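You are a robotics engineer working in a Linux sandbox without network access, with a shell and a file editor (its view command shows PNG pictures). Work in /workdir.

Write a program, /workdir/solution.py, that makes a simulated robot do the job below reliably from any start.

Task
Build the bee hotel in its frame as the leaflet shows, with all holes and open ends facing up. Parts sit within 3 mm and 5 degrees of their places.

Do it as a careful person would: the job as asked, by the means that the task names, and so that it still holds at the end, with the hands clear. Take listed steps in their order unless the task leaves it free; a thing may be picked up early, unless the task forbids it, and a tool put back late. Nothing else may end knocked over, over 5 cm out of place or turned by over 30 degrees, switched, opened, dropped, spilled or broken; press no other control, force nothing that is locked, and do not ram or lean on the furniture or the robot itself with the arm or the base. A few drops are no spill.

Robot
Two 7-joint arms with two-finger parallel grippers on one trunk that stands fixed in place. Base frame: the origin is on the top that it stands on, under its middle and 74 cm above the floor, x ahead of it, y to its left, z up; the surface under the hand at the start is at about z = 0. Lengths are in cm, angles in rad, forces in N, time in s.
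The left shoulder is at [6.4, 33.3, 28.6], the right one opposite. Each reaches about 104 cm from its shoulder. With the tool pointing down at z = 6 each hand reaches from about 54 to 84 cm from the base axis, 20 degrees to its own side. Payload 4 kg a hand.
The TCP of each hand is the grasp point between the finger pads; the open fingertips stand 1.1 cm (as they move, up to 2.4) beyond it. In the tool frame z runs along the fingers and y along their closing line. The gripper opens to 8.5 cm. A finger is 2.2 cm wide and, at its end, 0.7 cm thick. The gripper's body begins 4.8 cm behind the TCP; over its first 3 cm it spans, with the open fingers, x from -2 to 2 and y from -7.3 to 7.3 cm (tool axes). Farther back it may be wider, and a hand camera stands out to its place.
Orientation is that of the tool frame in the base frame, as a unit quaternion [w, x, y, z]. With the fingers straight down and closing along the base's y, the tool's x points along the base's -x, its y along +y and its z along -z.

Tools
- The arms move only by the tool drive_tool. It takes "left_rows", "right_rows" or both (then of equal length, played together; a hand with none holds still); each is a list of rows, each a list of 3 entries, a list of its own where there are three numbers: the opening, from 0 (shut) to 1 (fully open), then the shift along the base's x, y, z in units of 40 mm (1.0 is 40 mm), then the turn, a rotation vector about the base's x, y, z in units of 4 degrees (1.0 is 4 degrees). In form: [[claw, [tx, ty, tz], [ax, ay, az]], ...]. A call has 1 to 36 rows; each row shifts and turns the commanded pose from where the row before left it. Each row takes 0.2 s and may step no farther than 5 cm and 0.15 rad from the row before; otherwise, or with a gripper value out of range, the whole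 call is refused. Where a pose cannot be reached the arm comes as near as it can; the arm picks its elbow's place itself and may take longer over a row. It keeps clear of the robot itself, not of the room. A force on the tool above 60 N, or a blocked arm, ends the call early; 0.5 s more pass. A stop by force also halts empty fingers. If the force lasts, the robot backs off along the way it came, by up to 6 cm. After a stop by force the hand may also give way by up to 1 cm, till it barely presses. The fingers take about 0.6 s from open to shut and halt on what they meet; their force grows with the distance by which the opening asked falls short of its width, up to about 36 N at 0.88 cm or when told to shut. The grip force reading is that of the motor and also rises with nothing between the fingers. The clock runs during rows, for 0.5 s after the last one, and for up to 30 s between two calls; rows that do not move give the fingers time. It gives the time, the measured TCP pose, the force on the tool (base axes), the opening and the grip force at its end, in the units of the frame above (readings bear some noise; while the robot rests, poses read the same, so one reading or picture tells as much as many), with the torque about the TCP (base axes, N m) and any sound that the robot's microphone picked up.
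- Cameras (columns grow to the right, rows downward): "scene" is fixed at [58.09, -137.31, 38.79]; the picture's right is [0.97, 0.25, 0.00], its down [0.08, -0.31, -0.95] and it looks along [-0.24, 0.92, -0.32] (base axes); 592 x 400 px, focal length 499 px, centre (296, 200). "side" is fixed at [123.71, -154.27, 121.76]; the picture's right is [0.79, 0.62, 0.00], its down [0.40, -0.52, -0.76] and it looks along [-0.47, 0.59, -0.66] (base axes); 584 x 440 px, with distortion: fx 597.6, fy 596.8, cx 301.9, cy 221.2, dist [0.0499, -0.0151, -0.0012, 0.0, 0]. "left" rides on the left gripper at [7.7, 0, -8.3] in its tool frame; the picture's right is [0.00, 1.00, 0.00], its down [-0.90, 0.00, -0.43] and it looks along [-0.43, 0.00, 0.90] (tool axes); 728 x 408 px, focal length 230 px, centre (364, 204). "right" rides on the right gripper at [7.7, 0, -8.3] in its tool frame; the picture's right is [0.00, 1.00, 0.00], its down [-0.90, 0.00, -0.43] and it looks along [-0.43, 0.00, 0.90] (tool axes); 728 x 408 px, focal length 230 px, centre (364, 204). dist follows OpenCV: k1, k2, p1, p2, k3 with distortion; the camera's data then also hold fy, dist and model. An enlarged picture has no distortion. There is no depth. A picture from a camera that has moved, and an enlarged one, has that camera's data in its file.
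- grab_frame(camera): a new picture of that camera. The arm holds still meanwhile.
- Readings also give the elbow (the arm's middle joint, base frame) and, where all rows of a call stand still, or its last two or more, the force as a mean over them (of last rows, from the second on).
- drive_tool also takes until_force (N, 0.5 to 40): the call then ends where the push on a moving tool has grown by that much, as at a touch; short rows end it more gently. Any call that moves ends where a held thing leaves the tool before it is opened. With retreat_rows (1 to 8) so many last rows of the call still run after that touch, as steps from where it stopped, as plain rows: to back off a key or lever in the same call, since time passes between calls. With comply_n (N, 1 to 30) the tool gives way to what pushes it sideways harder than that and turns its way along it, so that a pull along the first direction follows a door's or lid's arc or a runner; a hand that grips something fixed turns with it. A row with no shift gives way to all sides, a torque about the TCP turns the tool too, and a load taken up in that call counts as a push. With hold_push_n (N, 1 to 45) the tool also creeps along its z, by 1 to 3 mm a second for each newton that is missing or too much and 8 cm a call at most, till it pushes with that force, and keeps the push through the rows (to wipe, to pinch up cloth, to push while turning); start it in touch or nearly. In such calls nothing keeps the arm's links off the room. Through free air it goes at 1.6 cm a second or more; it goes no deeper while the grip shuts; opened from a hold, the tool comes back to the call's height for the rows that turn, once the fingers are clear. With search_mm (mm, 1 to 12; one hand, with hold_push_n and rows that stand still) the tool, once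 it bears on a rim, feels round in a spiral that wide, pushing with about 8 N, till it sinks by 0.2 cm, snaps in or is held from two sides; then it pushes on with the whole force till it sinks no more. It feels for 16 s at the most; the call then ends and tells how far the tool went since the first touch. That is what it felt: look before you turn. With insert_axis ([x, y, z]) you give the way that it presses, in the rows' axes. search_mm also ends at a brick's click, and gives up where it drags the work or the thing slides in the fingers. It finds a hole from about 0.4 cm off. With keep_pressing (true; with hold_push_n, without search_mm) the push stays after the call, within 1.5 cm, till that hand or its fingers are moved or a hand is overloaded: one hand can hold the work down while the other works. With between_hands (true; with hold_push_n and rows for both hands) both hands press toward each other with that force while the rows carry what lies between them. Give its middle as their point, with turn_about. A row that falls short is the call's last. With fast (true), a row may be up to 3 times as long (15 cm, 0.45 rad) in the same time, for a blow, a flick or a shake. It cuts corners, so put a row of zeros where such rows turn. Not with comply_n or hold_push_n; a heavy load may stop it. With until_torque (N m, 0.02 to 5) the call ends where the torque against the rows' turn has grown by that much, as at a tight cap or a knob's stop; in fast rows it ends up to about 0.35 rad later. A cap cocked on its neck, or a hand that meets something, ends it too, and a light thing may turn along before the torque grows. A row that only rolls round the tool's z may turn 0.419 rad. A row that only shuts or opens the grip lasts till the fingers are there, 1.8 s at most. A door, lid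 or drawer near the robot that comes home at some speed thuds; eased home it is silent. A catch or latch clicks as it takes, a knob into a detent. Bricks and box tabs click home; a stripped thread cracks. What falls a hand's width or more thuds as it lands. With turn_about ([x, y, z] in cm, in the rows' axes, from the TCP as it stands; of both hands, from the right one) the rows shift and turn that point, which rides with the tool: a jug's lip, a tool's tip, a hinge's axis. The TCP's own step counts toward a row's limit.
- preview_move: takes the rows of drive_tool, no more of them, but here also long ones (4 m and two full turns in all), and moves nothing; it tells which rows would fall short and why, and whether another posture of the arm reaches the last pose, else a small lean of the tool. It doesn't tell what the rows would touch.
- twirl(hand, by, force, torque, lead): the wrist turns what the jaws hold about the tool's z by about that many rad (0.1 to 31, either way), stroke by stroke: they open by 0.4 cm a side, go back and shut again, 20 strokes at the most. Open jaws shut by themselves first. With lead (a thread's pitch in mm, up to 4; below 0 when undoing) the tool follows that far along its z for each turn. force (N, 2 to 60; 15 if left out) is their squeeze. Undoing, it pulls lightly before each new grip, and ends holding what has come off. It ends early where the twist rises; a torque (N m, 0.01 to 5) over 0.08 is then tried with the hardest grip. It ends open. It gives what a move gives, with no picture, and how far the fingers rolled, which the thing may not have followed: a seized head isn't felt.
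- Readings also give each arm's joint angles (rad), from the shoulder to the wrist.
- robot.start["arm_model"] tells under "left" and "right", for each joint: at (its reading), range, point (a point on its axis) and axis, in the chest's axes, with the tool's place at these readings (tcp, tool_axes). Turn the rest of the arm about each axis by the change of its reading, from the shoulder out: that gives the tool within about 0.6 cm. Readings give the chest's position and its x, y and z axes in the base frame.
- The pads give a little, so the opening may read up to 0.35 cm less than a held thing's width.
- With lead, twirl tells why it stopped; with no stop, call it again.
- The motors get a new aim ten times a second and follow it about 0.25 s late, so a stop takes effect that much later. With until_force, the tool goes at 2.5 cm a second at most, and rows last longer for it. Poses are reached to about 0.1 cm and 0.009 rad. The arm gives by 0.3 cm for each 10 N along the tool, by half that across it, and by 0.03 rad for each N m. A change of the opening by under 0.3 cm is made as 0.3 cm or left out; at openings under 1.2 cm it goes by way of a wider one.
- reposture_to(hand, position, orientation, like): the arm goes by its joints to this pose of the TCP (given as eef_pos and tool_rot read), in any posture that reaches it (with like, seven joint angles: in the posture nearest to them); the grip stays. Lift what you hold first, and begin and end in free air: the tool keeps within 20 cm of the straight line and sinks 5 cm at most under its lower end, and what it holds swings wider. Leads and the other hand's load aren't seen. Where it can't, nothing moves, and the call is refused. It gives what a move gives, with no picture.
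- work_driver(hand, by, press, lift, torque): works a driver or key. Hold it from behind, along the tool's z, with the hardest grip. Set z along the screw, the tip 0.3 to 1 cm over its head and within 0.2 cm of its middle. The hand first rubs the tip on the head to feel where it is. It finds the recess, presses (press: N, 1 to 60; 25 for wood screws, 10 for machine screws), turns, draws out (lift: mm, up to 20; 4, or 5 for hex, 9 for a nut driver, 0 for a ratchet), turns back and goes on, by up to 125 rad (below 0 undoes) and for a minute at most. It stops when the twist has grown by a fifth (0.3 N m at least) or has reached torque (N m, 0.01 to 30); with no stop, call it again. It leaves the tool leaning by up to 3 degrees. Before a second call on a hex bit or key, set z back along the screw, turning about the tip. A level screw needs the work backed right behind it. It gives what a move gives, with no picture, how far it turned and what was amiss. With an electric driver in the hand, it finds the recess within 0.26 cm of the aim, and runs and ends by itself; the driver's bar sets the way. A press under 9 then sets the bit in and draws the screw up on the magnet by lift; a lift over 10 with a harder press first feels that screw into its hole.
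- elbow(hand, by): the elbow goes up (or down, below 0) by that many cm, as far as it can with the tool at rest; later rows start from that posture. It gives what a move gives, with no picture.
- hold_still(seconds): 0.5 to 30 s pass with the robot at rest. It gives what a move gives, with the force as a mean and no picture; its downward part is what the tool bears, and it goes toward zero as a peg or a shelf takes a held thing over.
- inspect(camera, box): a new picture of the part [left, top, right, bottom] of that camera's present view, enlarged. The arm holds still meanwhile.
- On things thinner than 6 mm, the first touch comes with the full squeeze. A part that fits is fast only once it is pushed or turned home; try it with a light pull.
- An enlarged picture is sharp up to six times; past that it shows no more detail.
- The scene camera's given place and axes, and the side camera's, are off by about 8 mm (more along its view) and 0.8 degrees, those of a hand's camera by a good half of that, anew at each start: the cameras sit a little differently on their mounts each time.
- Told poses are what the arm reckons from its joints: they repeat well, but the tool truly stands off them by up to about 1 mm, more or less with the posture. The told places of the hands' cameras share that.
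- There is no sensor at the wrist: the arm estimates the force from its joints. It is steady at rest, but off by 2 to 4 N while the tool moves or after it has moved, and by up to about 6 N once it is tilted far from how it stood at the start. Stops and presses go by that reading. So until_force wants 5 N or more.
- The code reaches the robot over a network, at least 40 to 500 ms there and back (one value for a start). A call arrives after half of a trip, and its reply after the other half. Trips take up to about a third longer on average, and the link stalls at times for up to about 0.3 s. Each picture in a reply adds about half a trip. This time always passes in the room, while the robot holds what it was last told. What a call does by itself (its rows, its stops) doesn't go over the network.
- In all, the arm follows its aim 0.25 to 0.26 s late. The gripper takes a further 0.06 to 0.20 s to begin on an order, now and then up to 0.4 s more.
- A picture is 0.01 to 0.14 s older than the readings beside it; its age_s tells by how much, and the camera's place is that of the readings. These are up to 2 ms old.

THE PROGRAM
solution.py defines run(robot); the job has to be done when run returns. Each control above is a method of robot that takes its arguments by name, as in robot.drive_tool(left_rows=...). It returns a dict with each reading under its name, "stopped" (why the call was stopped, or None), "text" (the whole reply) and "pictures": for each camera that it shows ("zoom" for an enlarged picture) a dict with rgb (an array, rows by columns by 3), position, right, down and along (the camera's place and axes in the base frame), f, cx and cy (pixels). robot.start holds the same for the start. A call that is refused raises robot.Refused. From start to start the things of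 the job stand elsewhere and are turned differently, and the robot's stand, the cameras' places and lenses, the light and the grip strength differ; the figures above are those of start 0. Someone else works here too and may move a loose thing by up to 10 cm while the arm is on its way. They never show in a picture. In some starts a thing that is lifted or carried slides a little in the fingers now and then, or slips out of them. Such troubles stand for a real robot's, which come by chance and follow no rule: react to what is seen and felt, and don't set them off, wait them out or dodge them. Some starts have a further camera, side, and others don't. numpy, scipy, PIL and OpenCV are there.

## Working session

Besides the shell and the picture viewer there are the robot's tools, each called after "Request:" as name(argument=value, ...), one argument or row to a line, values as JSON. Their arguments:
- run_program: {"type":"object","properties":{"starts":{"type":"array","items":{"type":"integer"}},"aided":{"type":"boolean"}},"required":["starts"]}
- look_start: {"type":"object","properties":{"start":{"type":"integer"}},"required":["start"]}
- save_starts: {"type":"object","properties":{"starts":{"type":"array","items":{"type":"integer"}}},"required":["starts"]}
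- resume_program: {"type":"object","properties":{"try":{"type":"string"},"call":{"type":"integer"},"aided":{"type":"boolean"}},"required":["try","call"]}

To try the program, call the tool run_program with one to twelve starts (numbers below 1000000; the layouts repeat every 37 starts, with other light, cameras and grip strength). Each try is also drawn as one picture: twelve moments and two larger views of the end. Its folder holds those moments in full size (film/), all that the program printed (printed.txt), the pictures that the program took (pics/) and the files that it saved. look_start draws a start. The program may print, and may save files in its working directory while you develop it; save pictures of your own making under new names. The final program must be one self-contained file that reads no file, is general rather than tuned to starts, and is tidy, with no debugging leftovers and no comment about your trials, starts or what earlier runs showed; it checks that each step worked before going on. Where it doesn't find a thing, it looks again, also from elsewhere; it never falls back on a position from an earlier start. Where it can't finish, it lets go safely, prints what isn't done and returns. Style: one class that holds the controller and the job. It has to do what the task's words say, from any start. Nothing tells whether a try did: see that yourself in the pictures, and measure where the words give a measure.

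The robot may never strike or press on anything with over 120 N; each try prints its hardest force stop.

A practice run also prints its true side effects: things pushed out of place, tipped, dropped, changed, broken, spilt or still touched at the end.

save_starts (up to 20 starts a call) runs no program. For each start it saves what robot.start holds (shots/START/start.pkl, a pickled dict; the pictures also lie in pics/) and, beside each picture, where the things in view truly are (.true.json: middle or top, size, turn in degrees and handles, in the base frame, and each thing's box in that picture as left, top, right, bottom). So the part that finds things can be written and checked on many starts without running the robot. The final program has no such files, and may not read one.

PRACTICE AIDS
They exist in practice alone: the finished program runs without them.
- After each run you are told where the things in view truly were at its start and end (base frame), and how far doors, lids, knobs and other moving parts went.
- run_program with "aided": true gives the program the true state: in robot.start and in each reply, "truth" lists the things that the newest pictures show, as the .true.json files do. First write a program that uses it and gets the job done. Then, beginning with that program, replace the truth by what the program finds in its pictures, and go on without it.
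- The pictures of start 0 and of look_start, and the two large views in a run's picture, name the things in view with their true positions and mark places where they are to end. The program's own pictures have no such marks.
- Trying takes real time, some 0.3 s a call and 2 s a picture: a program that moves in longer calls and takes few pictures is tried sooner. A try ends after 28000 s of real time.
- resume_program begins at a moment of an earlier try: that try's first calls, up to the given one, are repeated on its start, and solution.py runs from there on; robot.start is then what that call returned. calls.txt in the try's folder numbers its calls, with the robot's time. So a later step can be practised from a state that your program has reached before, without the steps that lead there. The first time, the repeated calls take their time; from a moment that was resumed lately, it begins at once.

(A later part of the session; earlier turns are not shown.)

Request:
run_program(
  starts=[120,121,122,123,124,125,126,127,128,129,130],
)

```text
start 120: the program ran to its end; ended at 1270 s after 618 calls; force stops 0; side effects: none; picture: runs/032_start120/film.png
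truly, at the start (base frame, cm): grooved shelf board middle [31.5, -79.0, 3.6], turned 90.0 degrees; plain shelf board middle [26.5, -79.0, 3.6], turned 90.0 degrees; divider board middle [36.5, -83.7, 3.6], turned 90.0 degrees; drilled block middle [42.4, -13.7, 3.7], turned 28.0 degrees; roof board middle [21.5, -79.0, 5.0], turned 90.0 degrees; divider board middle [36.5, -74.3, 3.6], turned 90.0 degrees; drilled block middle [47.9, -38.2, 3.7], turned 115.0 degrees; roof board middle [16.5, -79.0, 5.0], turned 90.0 degrees; lacewing block middle [35.4, -30.5, 3.7], turned 0.0 degrees; cane plate middle [45.6, -82.5, 1.7], turned 80.0 degrees; thick bamboo cane middle [13.6, -26.5, 4.5], turned -70.0 degrees; thin bamboo cane middle [19.0, -29.5, 4.5], turned 90.0 degrees; thin bamboo cane middle [25.0, -23.7, 4.5], turned 90.0 degrees; thick bamboo cane middle [30.8, -20.1, 4.5], turned -66.0 degrees; thick bamboo cane middle [34.7, -4.8, 4.5], turned 13.0 degrees; thin bamboo cane middle [19.0, -17.9, 4.5], turned 90.0 degrees
truly, at the end (base frame, cm): grooved shelf board middle [36.4, -49.0, 4.2], turned 90.0 degrees; plain shelf board middle [27.9, -48.9, 4.2], turned 90.0 degrees; divider board middle [39.4, -46.0, 4.2], turned -180.0 degrees; drilled block middle [39.5, -43.1, 4.9], turned -90.0 degrees; roof board middle [23.1, -55.4, 5.6], turned 125.0 degrees; divider board middle [39.4, -51.9, 4.2], turned -180.0 degrees; drilled block middle [39.4, -54.8, 4.9], turned 89.0 degrees; roof board middle [23.1, -42.6, 5.6], turned -125.0 degrees; lacewing block middle [39.4, -48.9, 4.9], turned -89.0 degrees; cane plate middle [32.3, -48.9, 7.3], turned 90.0 degrees; thick bamboo cane middle [34.0, -55.2, 5.7], turned -100.0 degrees; thin bamboo cane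 middle [34.2, -42.6, 5.7], turned -14.0 degrees; thin bamboo cane middle [34.2, -51.7, 5.7], turned -31.0 degrees; thick bamboo cane middle [30.3, -51.8, 5.7], turned -171.0 degrees; thick bamboo cane middle [34.0, -46.1, 5.7], turned -122.0 degrees; thin bamboo cane middle [30.4, -55.2, 5.7], turned 72.0 degrees
The bee hotel is built.

start 121: the program ran to its end; ended at 1286 s after 648 calls; force stops 0; side effects: none; picture: runs/032_start121/film.png
truly, at the start (base frame, cm): grooved shelf board middle [41.5, -84.0, 3.6], turned 90.0 degrees; plain shelf board middle [36.5, -84.0, 3.6], turned 90.0 degrees; divider board middle [46.5, -88.7, 3.6], turned 90.0 degrees; drilled block middle [15.3, -42.4, 3.7], turned 48.0 degrees; roof board middle [31.5, -84.0, 5.0], turned 90.0 degrees; divider board middle [46.5, -79.3, 3.6], turned 90.0 degrees; drilled block middle [30.7, -11.5, 3.7], turned 19.0 degrees; roof board middle [26.5, -84.0, 5.0], turned 90.0 degrees; lacewing block middle [48.0, -12.0, 3.7], turned 169.0 degrees; cane plate middle [55.7, -78.3, 1.7], turned 97.0 degrees; thick bamboo cane middle [55.8, -34.3, 4.5], turned 96.0 degrees; thin bamboo cane middle [29.0, -34.5, 4.5], turned 90.0 degrees; thin bamboo cane middle [35.0, -28.7, 4.5], turned 90.0 degrees; thick bamboo cane middle [35.1, -38.3, 4.5], turned 20.0 degrees; thick bamboo cane middle [56.5, -47.0, 4.5], turned 11.0 degrees; thin bamboo cane middle [29.0, -22.9, 4.5], turned 90.0 degrees
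truly, at the end (base frame, cm): grooved shelf board middle [46.4, -54.0, 4.2], turned 90.0 degrees; plain shelf board middle [37.8, -54.0, 4.2], turned 90.0 degrees; divider board middle [49.4, -51.1, 4.2], turned -180.0 degrees; drilled block middle [49.3, -48.1, 4.9], turned 90.0 degrees; roof board middle [33.0, -60.4, 5.6], turned 125.0 degrees; divider board middle [49.3, -57.0, 4.2], turned 180.0 degrees; drilled block middle [49.4, -59.9, 4.9], turned -91.0 degrees; roof board middle [33.0, -47.6, 5.6], turned -125.0 degrees; lacewing block middle [49.4, -54.0, 4.9], turned 89.0 degrees; cane plate middle [42.2, -54.0, 7.3], turned 90.0 degrees; thick bamboo cane middle [44.0, -60.3, 5.7], turned 81.0 degrees; thin bamboo cane middle [40.3, -51.2, 5.7], turned -1.0 degrees; thin bamboo cane middle [44.0, -56.8, 5.7], turned -14.0 degrees; thick bamboo cane middle [44.0, -51.2, 5.7], turned -56.0 degrees; thick bamboo cane middle [40.3, -56.7, 5.7], turned -50.0 degrees; thin bamboo cane middle [40.3, -60.3, 5.7], turned 15.0 degrees
The bee hotel is built.

start 122: the program ran to its end; ended at 1368 s after 712 calls; force stops 0; side effects: none; picture: runs/032_start122/film.png
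truly, at the start (base frame, cm): grooved shelf board middle [41.5, -79.0, 3.6], turned 90.0 degrees; plain shelf board middle [36.5, -79.0, 3.6], turned 90.0 degrees; divider board middle [46.5, -83.7, 3.6], turned 90.0 degrees; drilled block middle [17.3, -39.1, 3.7], turned 164.0 degrees; roof board middle [31.5, -79.0, 5.0], turned 90.0 degrees; divider board middle [46.5, -74.3, 3.6], turned 90.0 degrees; drilled block middle [21.9, -3.5, 3.7], turned -55.0 degrees; roof board middle [26.5, -79.0, 5.0], turned 90.0 degrees; lacewing block middle [18.4, -28.2, 3.7], turned -22.0 degrees; cane plate middle [55.7, -78.2, 1.7], turned 90.0 degrees; thick bamboo cane middle [42.1, -22.8, 4.5], turned 116.0 degrees; thin bamboo cane middle [29.0, -29.5, 4.5], turned 90.0 degrees; thin bamboo cane middle [35.0, -23.7, 4.5], turned 90.0 degrees; thick bamboo cane middle [39.4, -16.4, 4.5], turned -167.0 degrees; thick bamboo cane middle [11.5, -26.6, 4.5], turned -6.0 degrees; thin bamboo cane middle [29.0, -17.9, 4.5], turned 90.0 degrees
truly, at the end (base frame, cm): grooved shelf board middle [46.5, -48.8, 4.2], turned 90.0 degrees; plain shelf board middle [37.9, -48.9, 4.2], turned 90.0 degrees; divider board middle [49.4, -45.9, 4.2], turned 180.0 degrees; drilled block middle [49.4, -42.9, 4.9], turned 90.0 degrees; roof board middle [33.0, -55.2, 5.6], turned 125.0 degrees; divider board middle [49.4, -51.7, 4.2], turned -180.0 degrees; drilled block middle [49.4, -54.6, 4.9], turned -90.0 degrees; roof board middle [33.0, -42.4, 5.6], turned -125.0 degrees; lacewing block middle [49.4, -48.8, 4.9], turned -90.0 degrees; cane plate middle [42.3, -48.8, 7.3], turned 90.0 degrees; thick bamboo cane middle [40.4, -51.6, 5.7], turned 26.0 degrees; thin bamboo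 cane middle [40.5, -46.1, 5.7], turned -14.0 degrees; thin bamboo cane middle [44.2, -51.6, 5.7], turned -15.0 degrees; thick bamboo cane middle [40.3, -42.5, 5.7], turned 178.0 degrees; thick bamboo cane middle [44.2, -55.0, 5.7], turned -21.0 degrees; thin bamboo cane middle [40.4, -55.2, 5.7], turned -75.0 degrees
The bee hotel is built.

start 123: the program ran to its end; ended at 1312 s after 681 calls; force stops 0; side effects: none; picture: runs/032_start123/film.png
truly, at the start (base frame, cm): grooved shelf board middle [41.5, -79.0, 3.6], turned 90.0 degrees; plain shelf board middle [36.5, -79.0, 3.6], turned 90.0 degrees; divider board middle [46.5, -83.7, 3.6], turned 90.0 degrees; drilled block middle [20.0, -37.4, 3.7], turned -176.0 degrees; roof board middle [31.5, -79.0, 5.0], turned 90.0 degrees; divider board middle [46.5, -74.3, 3.6], turned 90.0 degrees; drilled block middle [50.1, -27.7, 3.7], turned 112.0 degrees; roof board middle [26.5, -79.0, 5.0], turned 90.0 degrees; lacewing block middle [17.3, -28.7, 3.7], turned 162.0 degrees; cane plate middle [55.8, -75.3, 1.7], turned 102.0 degrees; thick bamboo cane middle [24.4, -27.1, 4.5], turned -164.0 degrees; thin bamboo cane middle [29.0, -29.5, 4.5], turned 90.0 degrees; thin bamboo cane middle [35.0, -23.7, 4.5], turned 90.0 degrees; thick bamboo cane middle [22.1, -8.5, 4.5], turned -111.0 degrees; thick bamboo cane middle [38.9, -8.4, 4.5], turned 8.0 degrees; thin bamboo cane middle [29.0, -17.9, 4.5], turned 90.0 degrees
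truly, at the end (base frame, cm): grooved shelf board middle [46.4, -49.0, 4.2], turned 90.0 degrees; plain shelf board middle [37.9, -49.0, 4.2], turned 90.0 degrees; divider board middle [49.4, -46.0, 4.2], turned -180.0 degrees; drilled block middle [49.4, -43.1, 4.9], turned 91.0 degrees; roof board middle [33.1, -55.5, 5.6], turned 125.0 degrees; divider board middle [49.5, -51.9, 4.2], turned 180.0 degrees; drilled block middle [49.4, -54.7, 4.9], turned 90.0 degrees; roof board middle [32.9, -42.7, 5.6], turned -125.0 degrees; lacewing block middle [49.5, -49.0, 4.9], turned 91.0 degrees; cane plate middle [42.0, -49.0, 7.3], turned 90.0 degrees; thick bamboo cane middle [43.9, -55.4, 5.7], turned -66.0 degrees; thin bamboo cane middle [40.2, -46.3, 5.7], turned -15.0 degrees; thin bamboo cane middle [43.9, -51.8, 5.7], turned -14.0 degrees; thick bamboo cane middle [40.1, -42.7, 5.7], turned 174.0 degrees; thick bamboo cane middle [43.9, -46.2, 5.7], turned -112.0 degrees; thin bamboo cane middle [40.2, -55.4, 5.7], turned 14.0 degrees
the lacewing block slipped out of the fingers; looking for it
the lacewing block slipped out of the fingers; looking for it
The bee hotel is built.

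start 124: the program ran to its end; ended at 1380 s after 611 calls; force stops 0; side effects: none; picture: runs/032_start124/film.png
truly, at the start (base frame, cm): grooved shelf board middle [41.5, -79.0, 3.6], turned 90.0 degrees; plain shelf board middle [36.5, -79.0, 3.6], turned 90.0 degrees; divider board middle [46.5, -83.7, 3.6], turned 90.0 degrees; drilled block middle [23.3, -26.4, 3.7], turned 81.0 degrees; roof board middle [31.5, -79.0, 5.0], turned 90.0 degrees; divider board middle [46.5, -74.3, 3.6], turned 90.0 degrees; drilled block middle [56.0, -24.3, 3.7], turned -13.0 degrees; roof board middle [26.5, -79.0, 5.0], turned 90.0 degrees; lacewing block middle [56.8, -9.3, 3.7], turned -56.0 degrees; cane plate middle [55.7, -81.7, 1.7], turned 99.0 degrees; thick bamboo cane middle [48.0, -26.7, 4.5], turned 32.0 degrees; thin bamboo cane middle [29.0, -29.5, 4.5], turned 90.0 degrees; thin bamboo cane middle [35.0, -23.7, 4.5], turned 90.0 degrees; thick bamboo cane middle [14.6, -23.4, 4.5], turned 177.0 degrees; thick bamboo cane middle [42.2, -28.9, 4.5], turned 51.0 degrees; thin bamboo cane middle [29.0, -17.9, 4.5], turned 90.0 degrees
truly, at the end (base frame, cm): grooved shelf board middle [46.4, -48.9, 4.2], turned 90.0 degrees; plain shelf board middle [37.8, -48.9, 4.2], turned 90.0 degrees; divider board middle [49.3, -46.0, 4.2], turned 180.0 degrees; drilled block middle [49.3, -43.1, 4.9], turned 90.0 degrees; roof board middle [32.9, -55.3, 5.6], turned 125.0 degrees; divider board middle [49.3, -51.9, 4.2], turned 180.0 degrees; drilled block middle [49.3, -54.7, 4.9], turned -90.0 degrees; roof board middle [33.0, -42.5, 5.6], turned -125.0 degrees; lacewing block middle [49.3, -49.0, 4.9], turned -91.0 degrees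; cane plate middle [42.2, -48.9, 7.3], turned 90.0 degrees; thick bamboo cane middle [44.0, -46.1, 5.7], turned -72.0 degrees; thin bamboo cane middle [40.4, -46.2, 5.7], turned -14.0 degrees; thin bamboo cane middle [44.1, -51.7, 5.7], turned -15.0 degrees; thick bamboo cane middle [44.1, -55.2, 5.7], turned 162.0 degrees; thick bamboo cane middle [40.3, -51.7, 5.7], turned -24.0 degrees; thin bamboo cane middle [40.4, -55.2, 5.7], turned 14.0 degrees
The bee hotel is built.

start 125: the program ran to its end; ended at 1548 s after 689 calls; force stops 0; side effects: none; picture: runs/032_start125/film.png
truly, at the start (base frame, cm): grooved shelf board middle [31.5, -84.0, 3.6], turned 90.0 degrees; plain shelf board middle [26.5, -84.0, 3.6], turned 90.0 degrees; divider board middle [36.5, -88.7, 3.6], turned 90.0 degrees; drilled block middle [37.3, -35.3, 3.7], turned 121.0 degrees; roof board middle [21.5, -84.0, 5.0], turned 90.0 degrees; divider board middle [36.5, -79.3, 3.6], turned 90.0 degrees; drilled block middle [36.3, -24.8, 3.7], turned -127.0 degrees; roof board middle [16.5, -84.0, 5.0], turned 90.0 degrees; lacewing block middle [19.3, -7.9, 3.7], turned -112.0 degrees; cane plate middle [44.0, -80.8, 1.7], turned 92.0 degrees; thick bamboo cane middle [12.9, -37.3, 4.5], turned 100.0 degrees; thin bamboo cane middle [19.0, -34.5, 4.5], turned 90.0 degrees; thin bamboo cane middle [25.0, -28.7, 4.5], turned 90.0 degrees; thick bamboo cane middle [4.9, -41.0, 4.5], turned -43.0 degrees; thick bamboo cane middle [48.8, -39.2, 4.5], turned -155.0 degrees; thin bamboo cane middle [19.0, -22.9, 4.5], turned 90.0 degrees
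truly, at the end (base frame, cm): grooved shelf board middle [36.4, -54.0, 4.2], turned 90.0 degrees; plain shelf board middle [27.8, -53.9, 4.2], turned 90.0 degrees; divider board middle [39.5, -51.0, 4.2], turned 180.0 degrees; drilled block middle [39.3, -59.8, 4.9], turned 90.0 degrees; roof board middle [23.0, -60.4, 5.6], turned 125.0 degrees; divider board middle [39.4, -56.9, 4.2], turned 180.0 degrees; drilled block middle [39.4, -48.1, 4.9], turned -90.0 degrees; roof board middle [23.1, -47.6, 5.6], turned -125.0 degrees; lacewing block middle [39.4, -53.8, 4.9], turned 90.0 degrees; cane plate middle [32.3, -53.9, 7.3], turned 90.0 degrees; thick bamboo cane middle [34.0, -51.2, 5.7], turned 39.0 degrees; thin bamboo cane middle [34.2, -47.7, 5.7], turned 11.0 degrees; thin bamboo cane middle [34.1, -56.7, 5.7], turned -15.0 degrees; thick bamboo cane middle [34.0, -60.3, 5.7], turned 1.0 degrees; thick bamboo cane middle [30.4, -56.7, 5.7], turned 145.0 degrees; thin bamboo cane middle [30.4, -60.1, 5.7], turned -57.0 degrees
the log slipped out of the fingers; looking for it
The bee hotel is built.

start 126: the program ran to its end; ended at 1226 s after 613 calls; force stops 0; side effects: none; picture: runs/032_start126/film.png
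truly, at the start (base frame, cm): grooved shelf board middle [36.5, -74.0, 3.6], turned 90.0 degrees; plain shelf board middle [31.5, -74.0, 3.6], turned 90.0 degrees; divider board middle [41.5, -78.7, 3.6], turned 90.0 degrees; drilled block middle [43.7, -20.1, 3.7], turned -36.0 degrees; roof board middle [26.5, -74.0, 5.0], turned 90.0 degrees; divider board middle [41.5, -69.3, 3.6], turned 90.0 degrees; drilled block middle [35.6, -6.2, 3.7], turned -83.0 degrees; roof board middle [21.5, -74.0, 5.0], turned 90.0 degrees; lacewing block middle [40.3, 5.6, 3.7], turned -99.0 degrees; cane plate middle [51.4, -77.6, 1.7], turned 97.0 degrees; thick bamboo cane middle [17.0, -19.9, 4.5], turned -129.0 degrees; thin bamboo cane middle [24.0, -24.5, 4.5], turned 90.0 degrees; thin bamboo cane middle [30.0, -18.7, 4.5], turned 90.0 degrees; thick bamboo cane middle [19.4, -5.2, 4.5], turned -61.0 degrees; thick bamboo cane middle [16.5, -41.7, 4.5], turned 151.0 degrees; thin bamboo cane middle [24.0, -12.9, 4.5], turned 90.0 degrees
truly, at the end (base frame, cm): grooved shelf board middle [41.3, -44.0, 4.2], turned 90.0 degrees; plain shelf board middle [32.7, -43.9, 4.2], turned 90.0 degrees; divider board middle [44.3, -41.1, 4.2], turned -180.0 degrees; drilled block middle [44.3, -49.9, 4.9], turned -90.0 degrees; roof board middle [28.0, -50.4, 5.6], turned 125.0 degrees; divider board middle [44.2, -47.0, 4.2], turned 180.0 degrees; drilled block middle [44.2, -38.2, 4.9], turned -90.0 degrees; roof board middle [28.0, -37.6, 5.6], turned 55.0 degrees; lacewing block middle [44.2, -43.9, 4.9], turned 90.0 degrees; cane plate middle [37.1, -44.1, 7.3], turned 90.0 degrees; thick bamboo cane middle [38.9, -41.2, 5.7], turned 98.0 degrees; thin bamboo cane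 middle [39.0, -37.8, 5.7], turned -33.0 degrees; thin bamboo cane middle [35.2, -41.3, 5.7], turned -30.0 degrees; thick bamboo cane middle [35.2, -46.8, 5.7], turned 165.0 degrees; thick bamboo cane middle [38.9, -50.3, 5.7], turned -134.0 degrees; thin bamboo cane middle [38.9, -46.9, 5.7], turned -45.0 degrees
The bee hotel is built.

start 127: the program ran to its end; ended at 1187 s after 613 calls; force stops 0; side effects: none; picture: runs/032_start127/film.png
truly, at the start (base frame, cm): grooved shelf board middle [36.5, -74.0, 3.6], turned 90.0 degrees; plain shelf board middle [31.5, -74.0, 3.6], turned 90.0 degrees; divider board middle [41.5, -78.7, 3.6], turned 90.0 degrees; drilled block middle [6.3, -20.4, 3.7], turned 16.0 degrees; roof board middle [26.5, -74.0, 5.0], turned 90.0 degrees; divider board middle [41.5, -69.3, 3.6], turned 90.0 degrees; drilled block middle [39.5, 0.0, 3.7], turned 121.0 degrees; roof board middle [21.5, -74.0, 5.0], turned 90.0 degrees; lacewing block middle [43.3, -16.8, 3.7], turned -104.0 degrees; cane plate middle [51.7, -69.3, 1.7], turned 96.0 degrees; thick bamboo cane middle [42.1, -26.5, 4.5], turned 54.0 degrees; thin bamboo cane middle [24.0, -24.5, 4.5], turned 90.0 degrees; thin bamboo cane middle [30.0, -18.7, 4.5], turned 90.0 degrees; thick bamboo cane middle [15.4, -49.6, 4.5], turned 87.0 degrees; thick bamboo cane middle [51.5, -16.7, 4.5], turned 137.0 degrees; thin bamboo cane middle [24.0, -12.9, 4.5], turned 90.0 degrees
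truly, at the end (base frame, cm): grooved shelf board middle [41.5, -44.0, 4.2], turned 90.0 degrees; plain shelf board middle [32.9, -43.9, 4.2], turned 90.0 degrees; divider board middle [44.5, -41.0, 4.2], turned -180.0 degrees; drilled block middle [44.4, -38.2, 4.9], turned 90.0 degrees; roof board middle [28.1, -50.4, 5.6], turned 125.0 degrees; divider board middle [44.5, -46.9, 4.2], turned -180.0 degrees; drilled block middle [44.5, -49.8, 4.9], turned -90.0 degrees; roof board middle [28.1, -37.5, 5.6], turned -125.0 degrees; lacewing block middle [44.5, -43.9, 4.9], turned 90.0 degrees; cane plate middle [37.3, -43.9, 7.3], turned 90.0 degrees; thick bamboo cane middle [35.4, -46.8, 5.7], turned -36.0 degrees; thin bamboo cane middle [39.2, -37.6, 5.7], turned 15.0 degrees; thin bamboo cane middle [35.5, -41.2, 5.7], turned -30.0 degrees; thick bamboo cane middle [39.2, -50.3, 5.7], turned 147.0 degrees; thick bamboo cane middle [39.1, -41.2, 5.7], turned 33.0 degrees; thin bamboo cane middle [39.1, -46.8, 5.7], turned -34.0 degrees
The bee hotel is built.

start 128: the program ran to its end; ended at 1162 s after 615 calls; force stops 0; side effects: none; picture: runs/032_start128/film.png
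truly, at the start (base frame, cm): grooved shelf board middle [36.5, -79.0, 3.6], turned 90.0 degrees; plain shelf board middle [31.5, -79.0, 3.6], turned 90.0 degrees; divider board middle [41.5, -83.7, 3.6], turned 90.0 degrees; drilled block middle [6.1, -22.0, 3.7], turned 164.0 degrees; roof board middle [26.5, -79.0, 5.0], turned 90.0 degrees; divider board middle [41.5, -74.3, 3.6], turned 90.0 degrees; drilled block middle [46.4, -16.7, 3.7], turned -74.0 degrees; roof board middle [21.5, -79.0, 5.0], turned 90.0 degrees; lacewing block middle [37.1, -16.6, 3.7], turned 101.0 degrees; cane plate middle [52.2, -76.1, 1.7], turned 92.0 degrees; thick bamboo cane middle [18.1, -14.3, 4.5], turned -80.0 degrees; thin bamboo cane middle [24.0, -29.5, 4.5], turned 90.0 degrees; thin bamboo cane middle [30.0, -23.7, 4.5], turned 90.0 degrees; thick bamboo cane middle [17.8, -27.6, 4.5], turned -56.0 degrees; thick bamboo cane middle [31.2, -33.3, 4.5], turned -113.0 degrees; thin bamboo cane middle [24.0, -17.9, 4.5], turned 90.0 degrees
truly, at the end (base frame, cm): grooved shelf board middle [41.4, -49.1, 4.2], turned 90.0 degrees; plain shelf board middle [32.8, -49.0, 4.2], turned 90.0 degrees; divider board middle [44.4, -46.1, 4.2], turned 180.0 degrees; drilled block middle [44.4, -43.2, 4.9], turned 90.0 degrees; roof board middle [28.0, -55.4, 5.6], turned 125.0 degrees; divider board middle [44.4, -52.0, 4.2], turned -180.0 degrees; drilled block middle [44.3, -54.9, 4.9], turned -90.0 degrees; roof board middle [28.0, -42.6, 5.6], turned -125.0 degrees; lacewing block middle [44.4, -48.9, 4.9], turned -91.0 degrees; cane plate middle [37.1, -49.1, 7.3], turned 90.0 degrees; thick bamboo cane middle [39.0, -46.2, 5.7], turned 124.0 degrees; thin bamboo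 cane middle [39.0, -42.8, 5.7], turned -15.0 degrees; thin bamboo cane middle [35.4, -46.3, 5.7], turned -15.0 degrees; thick bamboo cane middle [35.3, -42.8, 5.7], turned -116.0 degrees; thick bamboo cane middle [35.3, -51.8, 5.7], turned 172.0 degrees; thin bamboo cane middle [39.1, -51.8, 5.7], turned -57.0 degrees
The bee hotel is built.

start 129: the program ran to its end; ended at 1291 s after 619 calls; force stops 0; side effects: none; picture: runs/032_start129/film.png
truly, at the start (base frame, cm): grooved shelf board middle [41.5, -79.0, 3.6], turned 90.0 degrees; plain shelf board middle [36.5, -79.0, 3.6], turned 90.0 degrees; divider board middle [46.5, -83.7, 3.6], turned 90.0 degrees; drilled block middle [41.8, -30.8, 3.7], turned 10.0 degrees; roof board middle [31.5, -79.0, 5.0], turned 90.0 degrees; divider board middle [46.5, -74.3, 3.6], turned 90.0 degrees; drilled block middle [49.7, -29.1, 3.7], turned 95.0 degrees; roof board middle [26.5, -79.0, 5.0], turned 90.0 degrees; lacewing block middle [54.3, -13.7, 3.7], turned -51.0 degrees; cane plate middle [56.0, -75.4, 1.7], turned -86.0 degrees; thick bamboo cane middle [40.9, 1.0, 4.5], turned -9.0 degrees; thin bamboo cane middle [29.0, -29.5, 4.5], turned 90.0 degrees; thin bamboo cane middle [35.0, -23.7, 4.5], turned 90.0 degrees; thick bamboo cane middle [43.0, -7.9, 4.5], turned -74.0 degrees; thick bamboo cane middle [53.3, -22.6, 4.5], turned -13.0 degrees; thin bamboo cane middle [29.0, -17.9, 4.5], turned 90.0 degrees
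truly, at the end (base frame, cm): grooved shelf board middle [46.3, -48.9, 4.2], turned 90.0 degrees; plain shelf board middle [37.6, -48.8, 4.2], turned 90.0 degrees; divider board middle [49.2, -46.0, 4.2], turned 180.0 degrees; drilled block middle [49.2, -54.7, 4.9], turned -90.0 degrees; roof board middle [32.8, -55.3, 5.6], turned 125.0 degrees; divider board middle [49.2, -51.8, 4.2], turned 180.0 degrees; drilled block middle [49.2, -43.1, 4.9], turned 90.0 degrees; roof board middle [32.8, -42.4, 5.6], turned -125.0 degrees; lacewing block middle [49.3, -48.9, 4.9], turned -90.0 degrees; cane plate middle [42.1, -48.9, 7.3], turned -90.0 degrees; thick bamboo cane middle [40.3, -42.6, 5.7], turned -71.0 degrees; thin bamboo cane middle [40.3, -46.2, 5.7], turned -16.0 degrees; thin bamboo cane middle [43.9, -51.8, 5.7], turned -15.0 degrees; thick bamboo cane middle [44.0, -46.2, 5.7], turned 166.0 degrees; thick bamboo cane middle [40.2, -51.8, 5.7], turned -105.0 degrees; thin bamboo cane middle [40.3, -55.3, 5.7], turned 14.0 degrees
The bee hotel is built.

start 130: the program ran to its end; ended at 1308 s after 664 calls; force stops 0; side effects: none; picture: runs/032_start130/film.png
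truly, at the start (base frame, cm): grooved shelf board middle [41.5, -79.0, 3.6], turned 90.0 degrees; plain shelf board middle [36.5, -79.0, 3.6], turned 90.0 degrees; divider board middle [46.5, -83.7, 3.6], turned 90.0 degrees; drilled block middle [23.0, -24.5, 3.7], turned -42.0 degrees; roof board middle [31.5, -79.0, 5.0], turned 90.0 degrees; divider board middle [46.5, -74.3, 3.6], turned 90.0 degrees; drilled block middle [56.5, -31.5, 3.7], turned -102.0 degrees; roof board middle [26.5, -79.0, 5.0], turned 90.0 degrees; lacewing block middle [57.7, -23.0, 3.7], turned -37.0 degrees; cane plate middle [55.6, -84.6, 1.7], turned -76.0 degrees; thick bamboo cane middle [42.6, -5.7, 4.5], turned 119.0 degrees; thin bamboo cane middle [29.0, -29.5, 4.5], turned 90.0 degrees; thin bamboo cane middle [35.0, -23.7, 4.5], turned 90.0 degrees; thick bamboo cane middle [44.8, -27.5, 4.5], turned 33.0 degrees; thick bamboo cane middle [18.4, -13.6, 4.5], turned 50.0 degrees; thin bamboo cane middle [29.0, -17.9, 4.5], turned 90.0 degrees
truly, at the end (base frame, cm): grooved shelf board middle [46.3, -48.9, 4.2], turned 90.0 degrees; plain shelf board middle [37.8, -49.0, 4.2], turned 90.0 degrees; divider board middle [49.4, -46.0, 4.2], turned -179.0 degrees; drilled block middle [49.3, -43.0, 4.9], turned -90.0 degrees; roof board middle [33.0, -55.4, 5.6], turned 125.0 degrees; divider board middle [49.4, -51.8, 4.2], turned -180.0 degrees; drilled block middle [49.3, -54.7, 4.9], turned 90.0 degrees; roof board middle [33.0, -42.6, 5.6], turned -125.0 degrees; lacewing block middle [49.4, -48.9, 4.9], turned -89.0 degrees; cane plate middle [42.2, -49.0, 7.3], turned -90.0 degrees; thick bamboo cane middle [43.9, -46.2, 5.7], turned -12.0 degrees; thin bamboo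 cane middle [40.3, -46.3, 5.7], turned -14.0 degrees; thin bamboo cane middle [44.0, -51.8, 5.7], turned -14.0 degrees; thick bamboo cane middle [40.2, -51.9, 5.7], turned -57.0 degrees; thick bamboo cane middle [40.2, -42.8, 5.7], turned 4.0 degrees; thin bamboo cane middle [40.3, -55.4, 5.7], turned 155.0 degrees
the plain shelf slipped out of the fingers; looking for it
the thin cane slipped out of the fingers; looking for it
The bee hotel is built.
```

```bash
cd /workdir/dev; python rep.py 032 | grep -v "in hand" | cut -c1-125 | head -70; python - <<'E'
import cv2,numpy as np,glob
ims=[]
for s in range(120,131):
    im=cv2.imread(f'../runs/032_start{s}/film.png')[660:930,780:1120].copy(); cv2.putText(im,str(s),(3,16),0,0.6,(255,255,255),2); ims.append(im)
ims.append(np.zeros_like(ims[0]))
cv2.imwrite('m1.png',np.vstack([np.hstack(ims[i:i+4]) for i in (0,4,8)]))
E
grep -h final ../runs/032_*/notes.txt | cut -c1-200
```

```text
##### 120
0  entry 0.77 [-0.01 -0.04 -0.13 0.4 -0.19 0.01] #20
##### 121
None  search 37.00 #20
0  check [-0.01 -0.06 -0.03 0.19 -0. -0.01] (0.72,172) #31
5  seen drilled block [0.09 0.01 0.06] (0.73,197) #90
14  entry 0.88 [ 0.01 0.11 -0.02 0.35 -0.11 0.16] #222
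18  seen roof board [-0. 0.06 -0.04] (0.73,138) #273
##### 122
0  entry 0.73 [ 0.02 -0.04 -0.17 -0.03 0.1 0.16] #20
0  entry 0.58 [-0.11 0. -0.32 -0.09 -0.06 0.12] #32
1  entry 0.53 [-0.02 0.03 -0.37 -0.05 0.08 -0.1 ] #65
##### 123
6  lost in path of 34 foot [ 24.04 -32.94 5.36] #110
6 LOST ST [ 24.38 -33.08  12.69] #110
6 ! rescue lacewing block 10.71 [ 25.18 -37.25 2.5 ] [ 18.75 -19.29 5.93 70.95 -18.9 7.3 ] #114
6 ! set down [ 44.04 -33.57 2.43] [0.26 0.97 0. ] [ 38.71 2.62 5.79 252.4 19.55 -6.2 ] #118
6  lost in path of 12 foot [ 43.99 -33.64 4.21] #120
6 LOST ST [ 44.61 -31.33   7.61] #120
6 ! rescue lacewing block 3.45 [ 43.12 -33.34 2.51] [ 38.29 7.86 4.87 74.19 -38.07 11.17] #124
6 ! set down [ 47. -29. 0.] [0. 0. 1.] [ 41.47 8.62 5.74 261.24 -49.55 7.28] #128
6 ! down [ 0.06 0.09 0.02 0.02 -0.12 0.01] #132
##### 124
18 ! unwind [ 0.56 0.62 1.58 1.99 -0.66 1.23 -1.88] #276
##### 125
0  entry 0.82 [-0.05 -0.01 -0.08 -0.03 -0.14 0.09] #20
16  lost in path of 20 foot [ 24.28 -67.27 5.6 ] #242
16 LOST ST [ 24.27 -67.25  13.74] #242
16 ! rescue log 5.22 [ 19.32 -71.36 2.84] [ 39.79 -66.72 3.99 103.72 -39.97 -9.76] #246
16 ! set down [ 35. -36. 0.] [0. 0. 1.] [ 30.33 -4.36 2.9 214.45 -28.53 41.98] #250
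16 ! down [-0.09 0.01 0.13 -0.22 0.32 -0.18] #254
16  entry 0.72 [-0.07 0. -0.18 -0.41 0.03 -0.11] #266
##### 126
0  entry 0.91 [-0.04 -0.1 0.01 -0.41 -0.19 -0.06] #20
18 ! unwind [ 1.04 0.71 1.83 2.44 -0.75 1.04 -0.9 ] #275
##### 127
##### 128
18 ! unwind [ 0.61 0.6 1.74 2.1 -0.64 1.22 -1.74] #280
##### 129
##### 130
0  entry 0.86 [ 0.04 -0.04 -0.04 -0.18 -0.11 0.12] #20
1  lost in path of 2 foot [ 36.52 -79.2 2.55] #31
1 LOST OST [ 36.52 -79.03   8.74] #31
1 STOP stopped in row 3 (right hand): the held thing left the tool; the commanded pose is now the measured one #31
6  seen lacewing block [ 0.07 -0.1 0.17] (0.13,151) #106
6 ! take failed [ 0.1 -0.09 0.05] #106
13 ! unwind [ 0.52 0.71 1.37 2.06 -0.8 1.07 -0.33] #199
14  lost in path of 3 foot [ 28.96 -17.92 3.82] #216
14 LOST ST [ 28.95 -17.93  12.55] #216
final (0.82,3) (0.90,5) (0.64,4) (0.58,16) (0.78,6) (0.79,7) (0.79,17) (0.62,24) (0.87,3) (0.84,2) (0.84,2) (0.85,3) (0.73,3) (0.78,7) (0.80,2) (0.74,1) (0.80,6) (0.87,14) (0.85,8) #279
final (0.67,8) (0.84,5) (0.70,10) (0.63,9) (0.69,7) (0.69,9) (0.86,8) (0.60,26) (0.87,8) (0.87,5) (0.84,9) (0.87,6) (0.72,10) (0.71,11) (0.76,8) (0.74,9) (0.86,5) (0.81,10) (0.81,13) #289
final (0.87,4) (0.93,2) (0.89,6) (0.92,3) (0.89,9) (0.83,10) (0.89,12) (0.75,17) (0.91,4) (0.91,3) (0.95,3) (0.90,7) (0.87,3) (0.86,5) (0.89,2) (0.86,5) (0.93,6) (0.83,11) (0.87,3) #319
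final (0.91,1) (0.90,5) (0.81,10) (0.93,6) (0.78,16) (0.80,8) (0.88,9) (0.79,18) (0.89,5) (0.86,4) (0.88,2) (0.86,2) (0.76,3) (0.81,1) (0.76,3) (0.75,3) (0.88,5) (0.88,9) (0.88,5) #319
final (0.79,9) (0.93,4) (0.83,1) (0.92,6) (0.83,15) (0.85,9) (0.90,7) (0.72,20) (0.92,8) (0.94,4) (0.93,4) (0.88,6) (0.87,4) (0.86,6) (0.82,4) (0.85,3) (0.92,2) (0.81,7) (0.82,2) #279
final (0.79,4) (0.90,2) (0.85,4) (0.84,4) (0.77,7) (0.73,9) (0.88,19) (0.70,21) (0.84,1) (0.85,3) (0.83,4) (0.83,1) (0.75,1) (0.78,1) (0.69,3) (0.75,3) (0.63,2) (0.83,2) (0.82,8) #301
final (0.75,12) (0.88,5) (0.87,5) (0.65,2) (0.76,4) (0.70,17) (0.84,19) (0.67,20) (0.79,2) (0.82,5) (0.84,6) (0.79,7) (0.80,5) (0.79,2) (0.80,2) (0.73,6) (0.78,7) (0.86,9) (0.87,17) #279
final (0.85,7) (0.95,8) (0.85,3) (0.81,1) (0.91,8) (0.87,9) (0.91,9) (0.78,19) (0.97,5) (0.97,14) (0.99,5) (0.95,3) (0.93,5) (0.94,1) (0.88,6) (0.94,6) (0.96,3) (0.93,9) (0.87,6) #283
final (0.83,5) (0.92,2) (0.77,8) (0.58,4) (0.74,12) (0.71,10) (0.85,15) (0.59,16) (0.88,2) (0.86,1) (0.90,6) (0.84,4) (0.75,1) (0.76,8) (0.73,3) (0.75,5) (0.81,6) (0.82,6) (0.85,13) #283
final (0.84,12) (0.92,7) (0.84,1) (0.93,7) (0.80,17) (0.83,7) (0.92,5) (0.73,17) (0.93,2) (0.94,1) (0.90,2) (0.93,6) (0.83,6) (0.84,3) (0.80,3) (0.80,4) (0.86,5) (0.86,7) (0.84,4) #283
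final (0.87,14) (0.93,4) (0.71,8) (0.81,3) (0.80,16) (0.84,8) (0.89,11) (0.73,16) (0.92,5) (0.92,2) (0.90,4) (0.95,2) (0.84,4) (0.88,2) (0.80,3) (0.86,2) (0.88,2) (0.84,7) (0.87,3) #295
```

View /workdir/dev/m1.png

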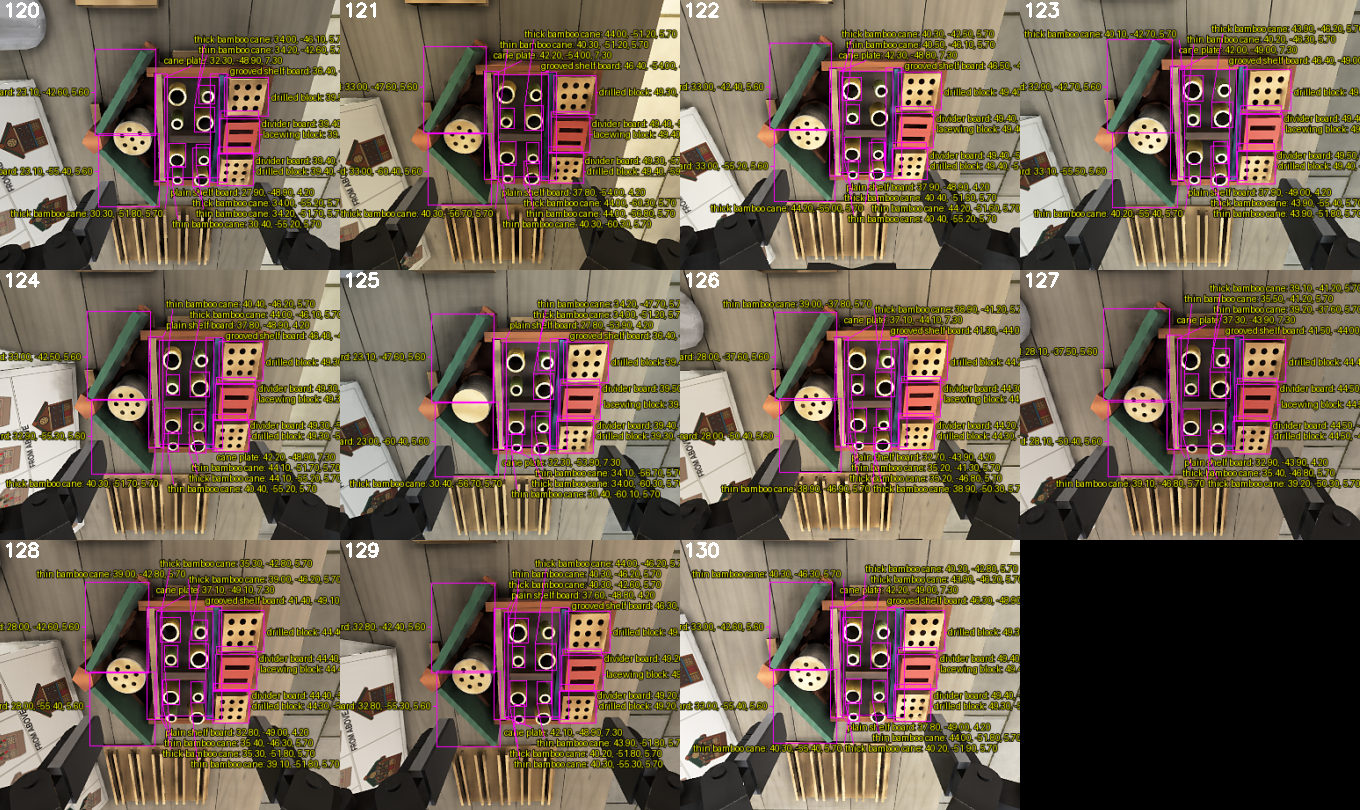

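```bash
cd /workdir/dev; cat pv.py; sed -n '/== step 16/,/== step 17/p' ../runs/032_start125/notes.txt | grep -v "across\|frame\|aligned" | cut -c1-150 | head -40; python pv.py 0.95 None 032_start125:243 032_start125:244 032_start125:245 032_start125:246 032_start125:247 032_start125:255
```

```text
"""pv.py k box run:idx[r] ...   overlay of logged state"""
from off import *
k=float(sys.argv[1]); box=eval(sys.argv[2]); ims=[]
for a in sys.argv[3:]:
    run,i=a.split(':'); raw=i.endswith('r'); i=int(i.rstrip('r')); L,s=logs(run); e=L[i]; v=view(e); h=hotel(e); T=[t for t in h.things() if t]
    if e.get('held'): T.append(thing(SHAPES[e['held'][0]],v.tool@e['held'][1]))
    v.tag='%s %d %s'%(run,i,v.tag); ims.append(draw(v,[] if raw else T,T,k,box))
mont(ims,'/workdir/dev/m1.png',max(1,int(1600/ims[0].shape[1])))
== step 16 t 1180.50 #238
pick log 1.68 [ 48.74 -60.27  -0.  ] [ 50.7  -32.53   8.09 182.53   0.    -0.  ] #238
  seen log [ 0.02  0.06 -0.  ] (0.80,121) #239
  seen log [-0.05  0.03 -0.  ] (0.78,120) #240
    gap 5.40 #240
  way [(31, 5.5), (18, 8.6), (4, 8.6)] #240
    in hand [ 0.04 -0.01 -0.05 -0.06 -0.07  0.  ] (0.82,116) (0.75,66)  #242
  lost in path of 20 foot [ 24.28 -67.27   5.6 ] #242
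LOST [ 24.27 -67.25  13.74] #242
  locate log [ 22.46 -69.     2.76] [ 0.8   0.6  -0.02] 0.99 #246
! rescue log 5.22 [ 19.32 -71.36   2.84] [ 39.79 -66.72   3.99 103.72 -39.97  -9.76] #246
  seen log [ 0.05 -0.04  0.13] (0.99,88) #247
  seen log [0.03 0.05 0.06] (0.91,57) #248
    gap 5.40 #248
    in hand [-0.   -0.01 -0.02 -0.12 -0.06  0.16] (0.88,57) (0.56,99)  #250
! set down [ 35. -36.   0.] [0. 0. 1.] [ 30.33  -4.36   2.9  214.45 -28.53  41.98] #250
    in hand [ 0.02  0.   -0.05 -0.12 -0.61  0.15] (0.86,57) (0.58,40)  #252
    in hand [-0.01 -0.01 -0.06 -0.07 -0.75  0.09] (0.85,57) (0.54,67)  #254
! down [-0.09  0.01  0.13 -0.22  0.32 -0.18] #254
pick log 1.77 [ 34.91 -35.99   0.  ] [ 29.06  -5.9    8.09 140.89   0.     0.  ] #254
  seen log [-0.06 -0.11  0.  ] (0.76,120) #255
  seen log [ 0.01 -0.01  0.  ] (0.79,120) #256
    gap 5.37 #256
  way [(13, 3.8), (2, 5.5), (2, 8.5), (14, 8.6)] #256
    in hand [-0.04  0.05  0.03 -0.55 -0.72  0.  ] (0.70,117) (0.65,93)  #258
    in hand [-0.04  0.08  0.02 -0.83 -0.85 -0.  ] (0.79,117) (0.67,95)  #260
    in hand [-0.05  0.09  0.02 -0.98 -0.89 -0.  ] (0.80,117) (0.62,95)  #262
    in hand [-0.02  0.04  0.   -0.58 -0.72 -0.  ] (0.78,117) (0.70,96)  #264
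    in hand [-0.04  0.02  0.01 -0.47 -0.83 -0.  ] (0.84,106) (0.73,56)  #266
  entry 0.72 [-0.07  0.   -0.18 -0.41  0.03 -0.11] #266
    in hand [ 0.06  0.01 -0.01 -0.4   0.17  0.  ] (0.81,98) (0.78,53)  #268
  entered [-0.05 -0.1  -0.18 -1.37 -0.31 -0.1 ] #268
    in hand [ 0.11  0.   -0.01 -0.29  0.49  0.  ] (0.78,108) (0.76,60)  #270
    in hand [ 0.1  -0.01 -0.02 -0.21  0.42 -0.  ] (0.74,104) (0.72,53)  #272
  entry 0.00 [ 0.03  0.04 -0.87  0.14  0.15 -0.08] #272
    in hand [ 0.12 -0.   -0.04 -0.2   0.53 -0.  ] (0.78,94) (0.62,46)  #274
  entered [ 0.05  0.01 -0.85  0.04  0.11 -0.1 ] #274
  seated 0.00 [ 0.07 -0.09 -0.05  0.04  0.1   0.02] #274
  check [ 0.03  0.   -0.02 -0.03  0.62  0.  ] (0.83,94) #275
== step 17 t 1371.20 #275
```

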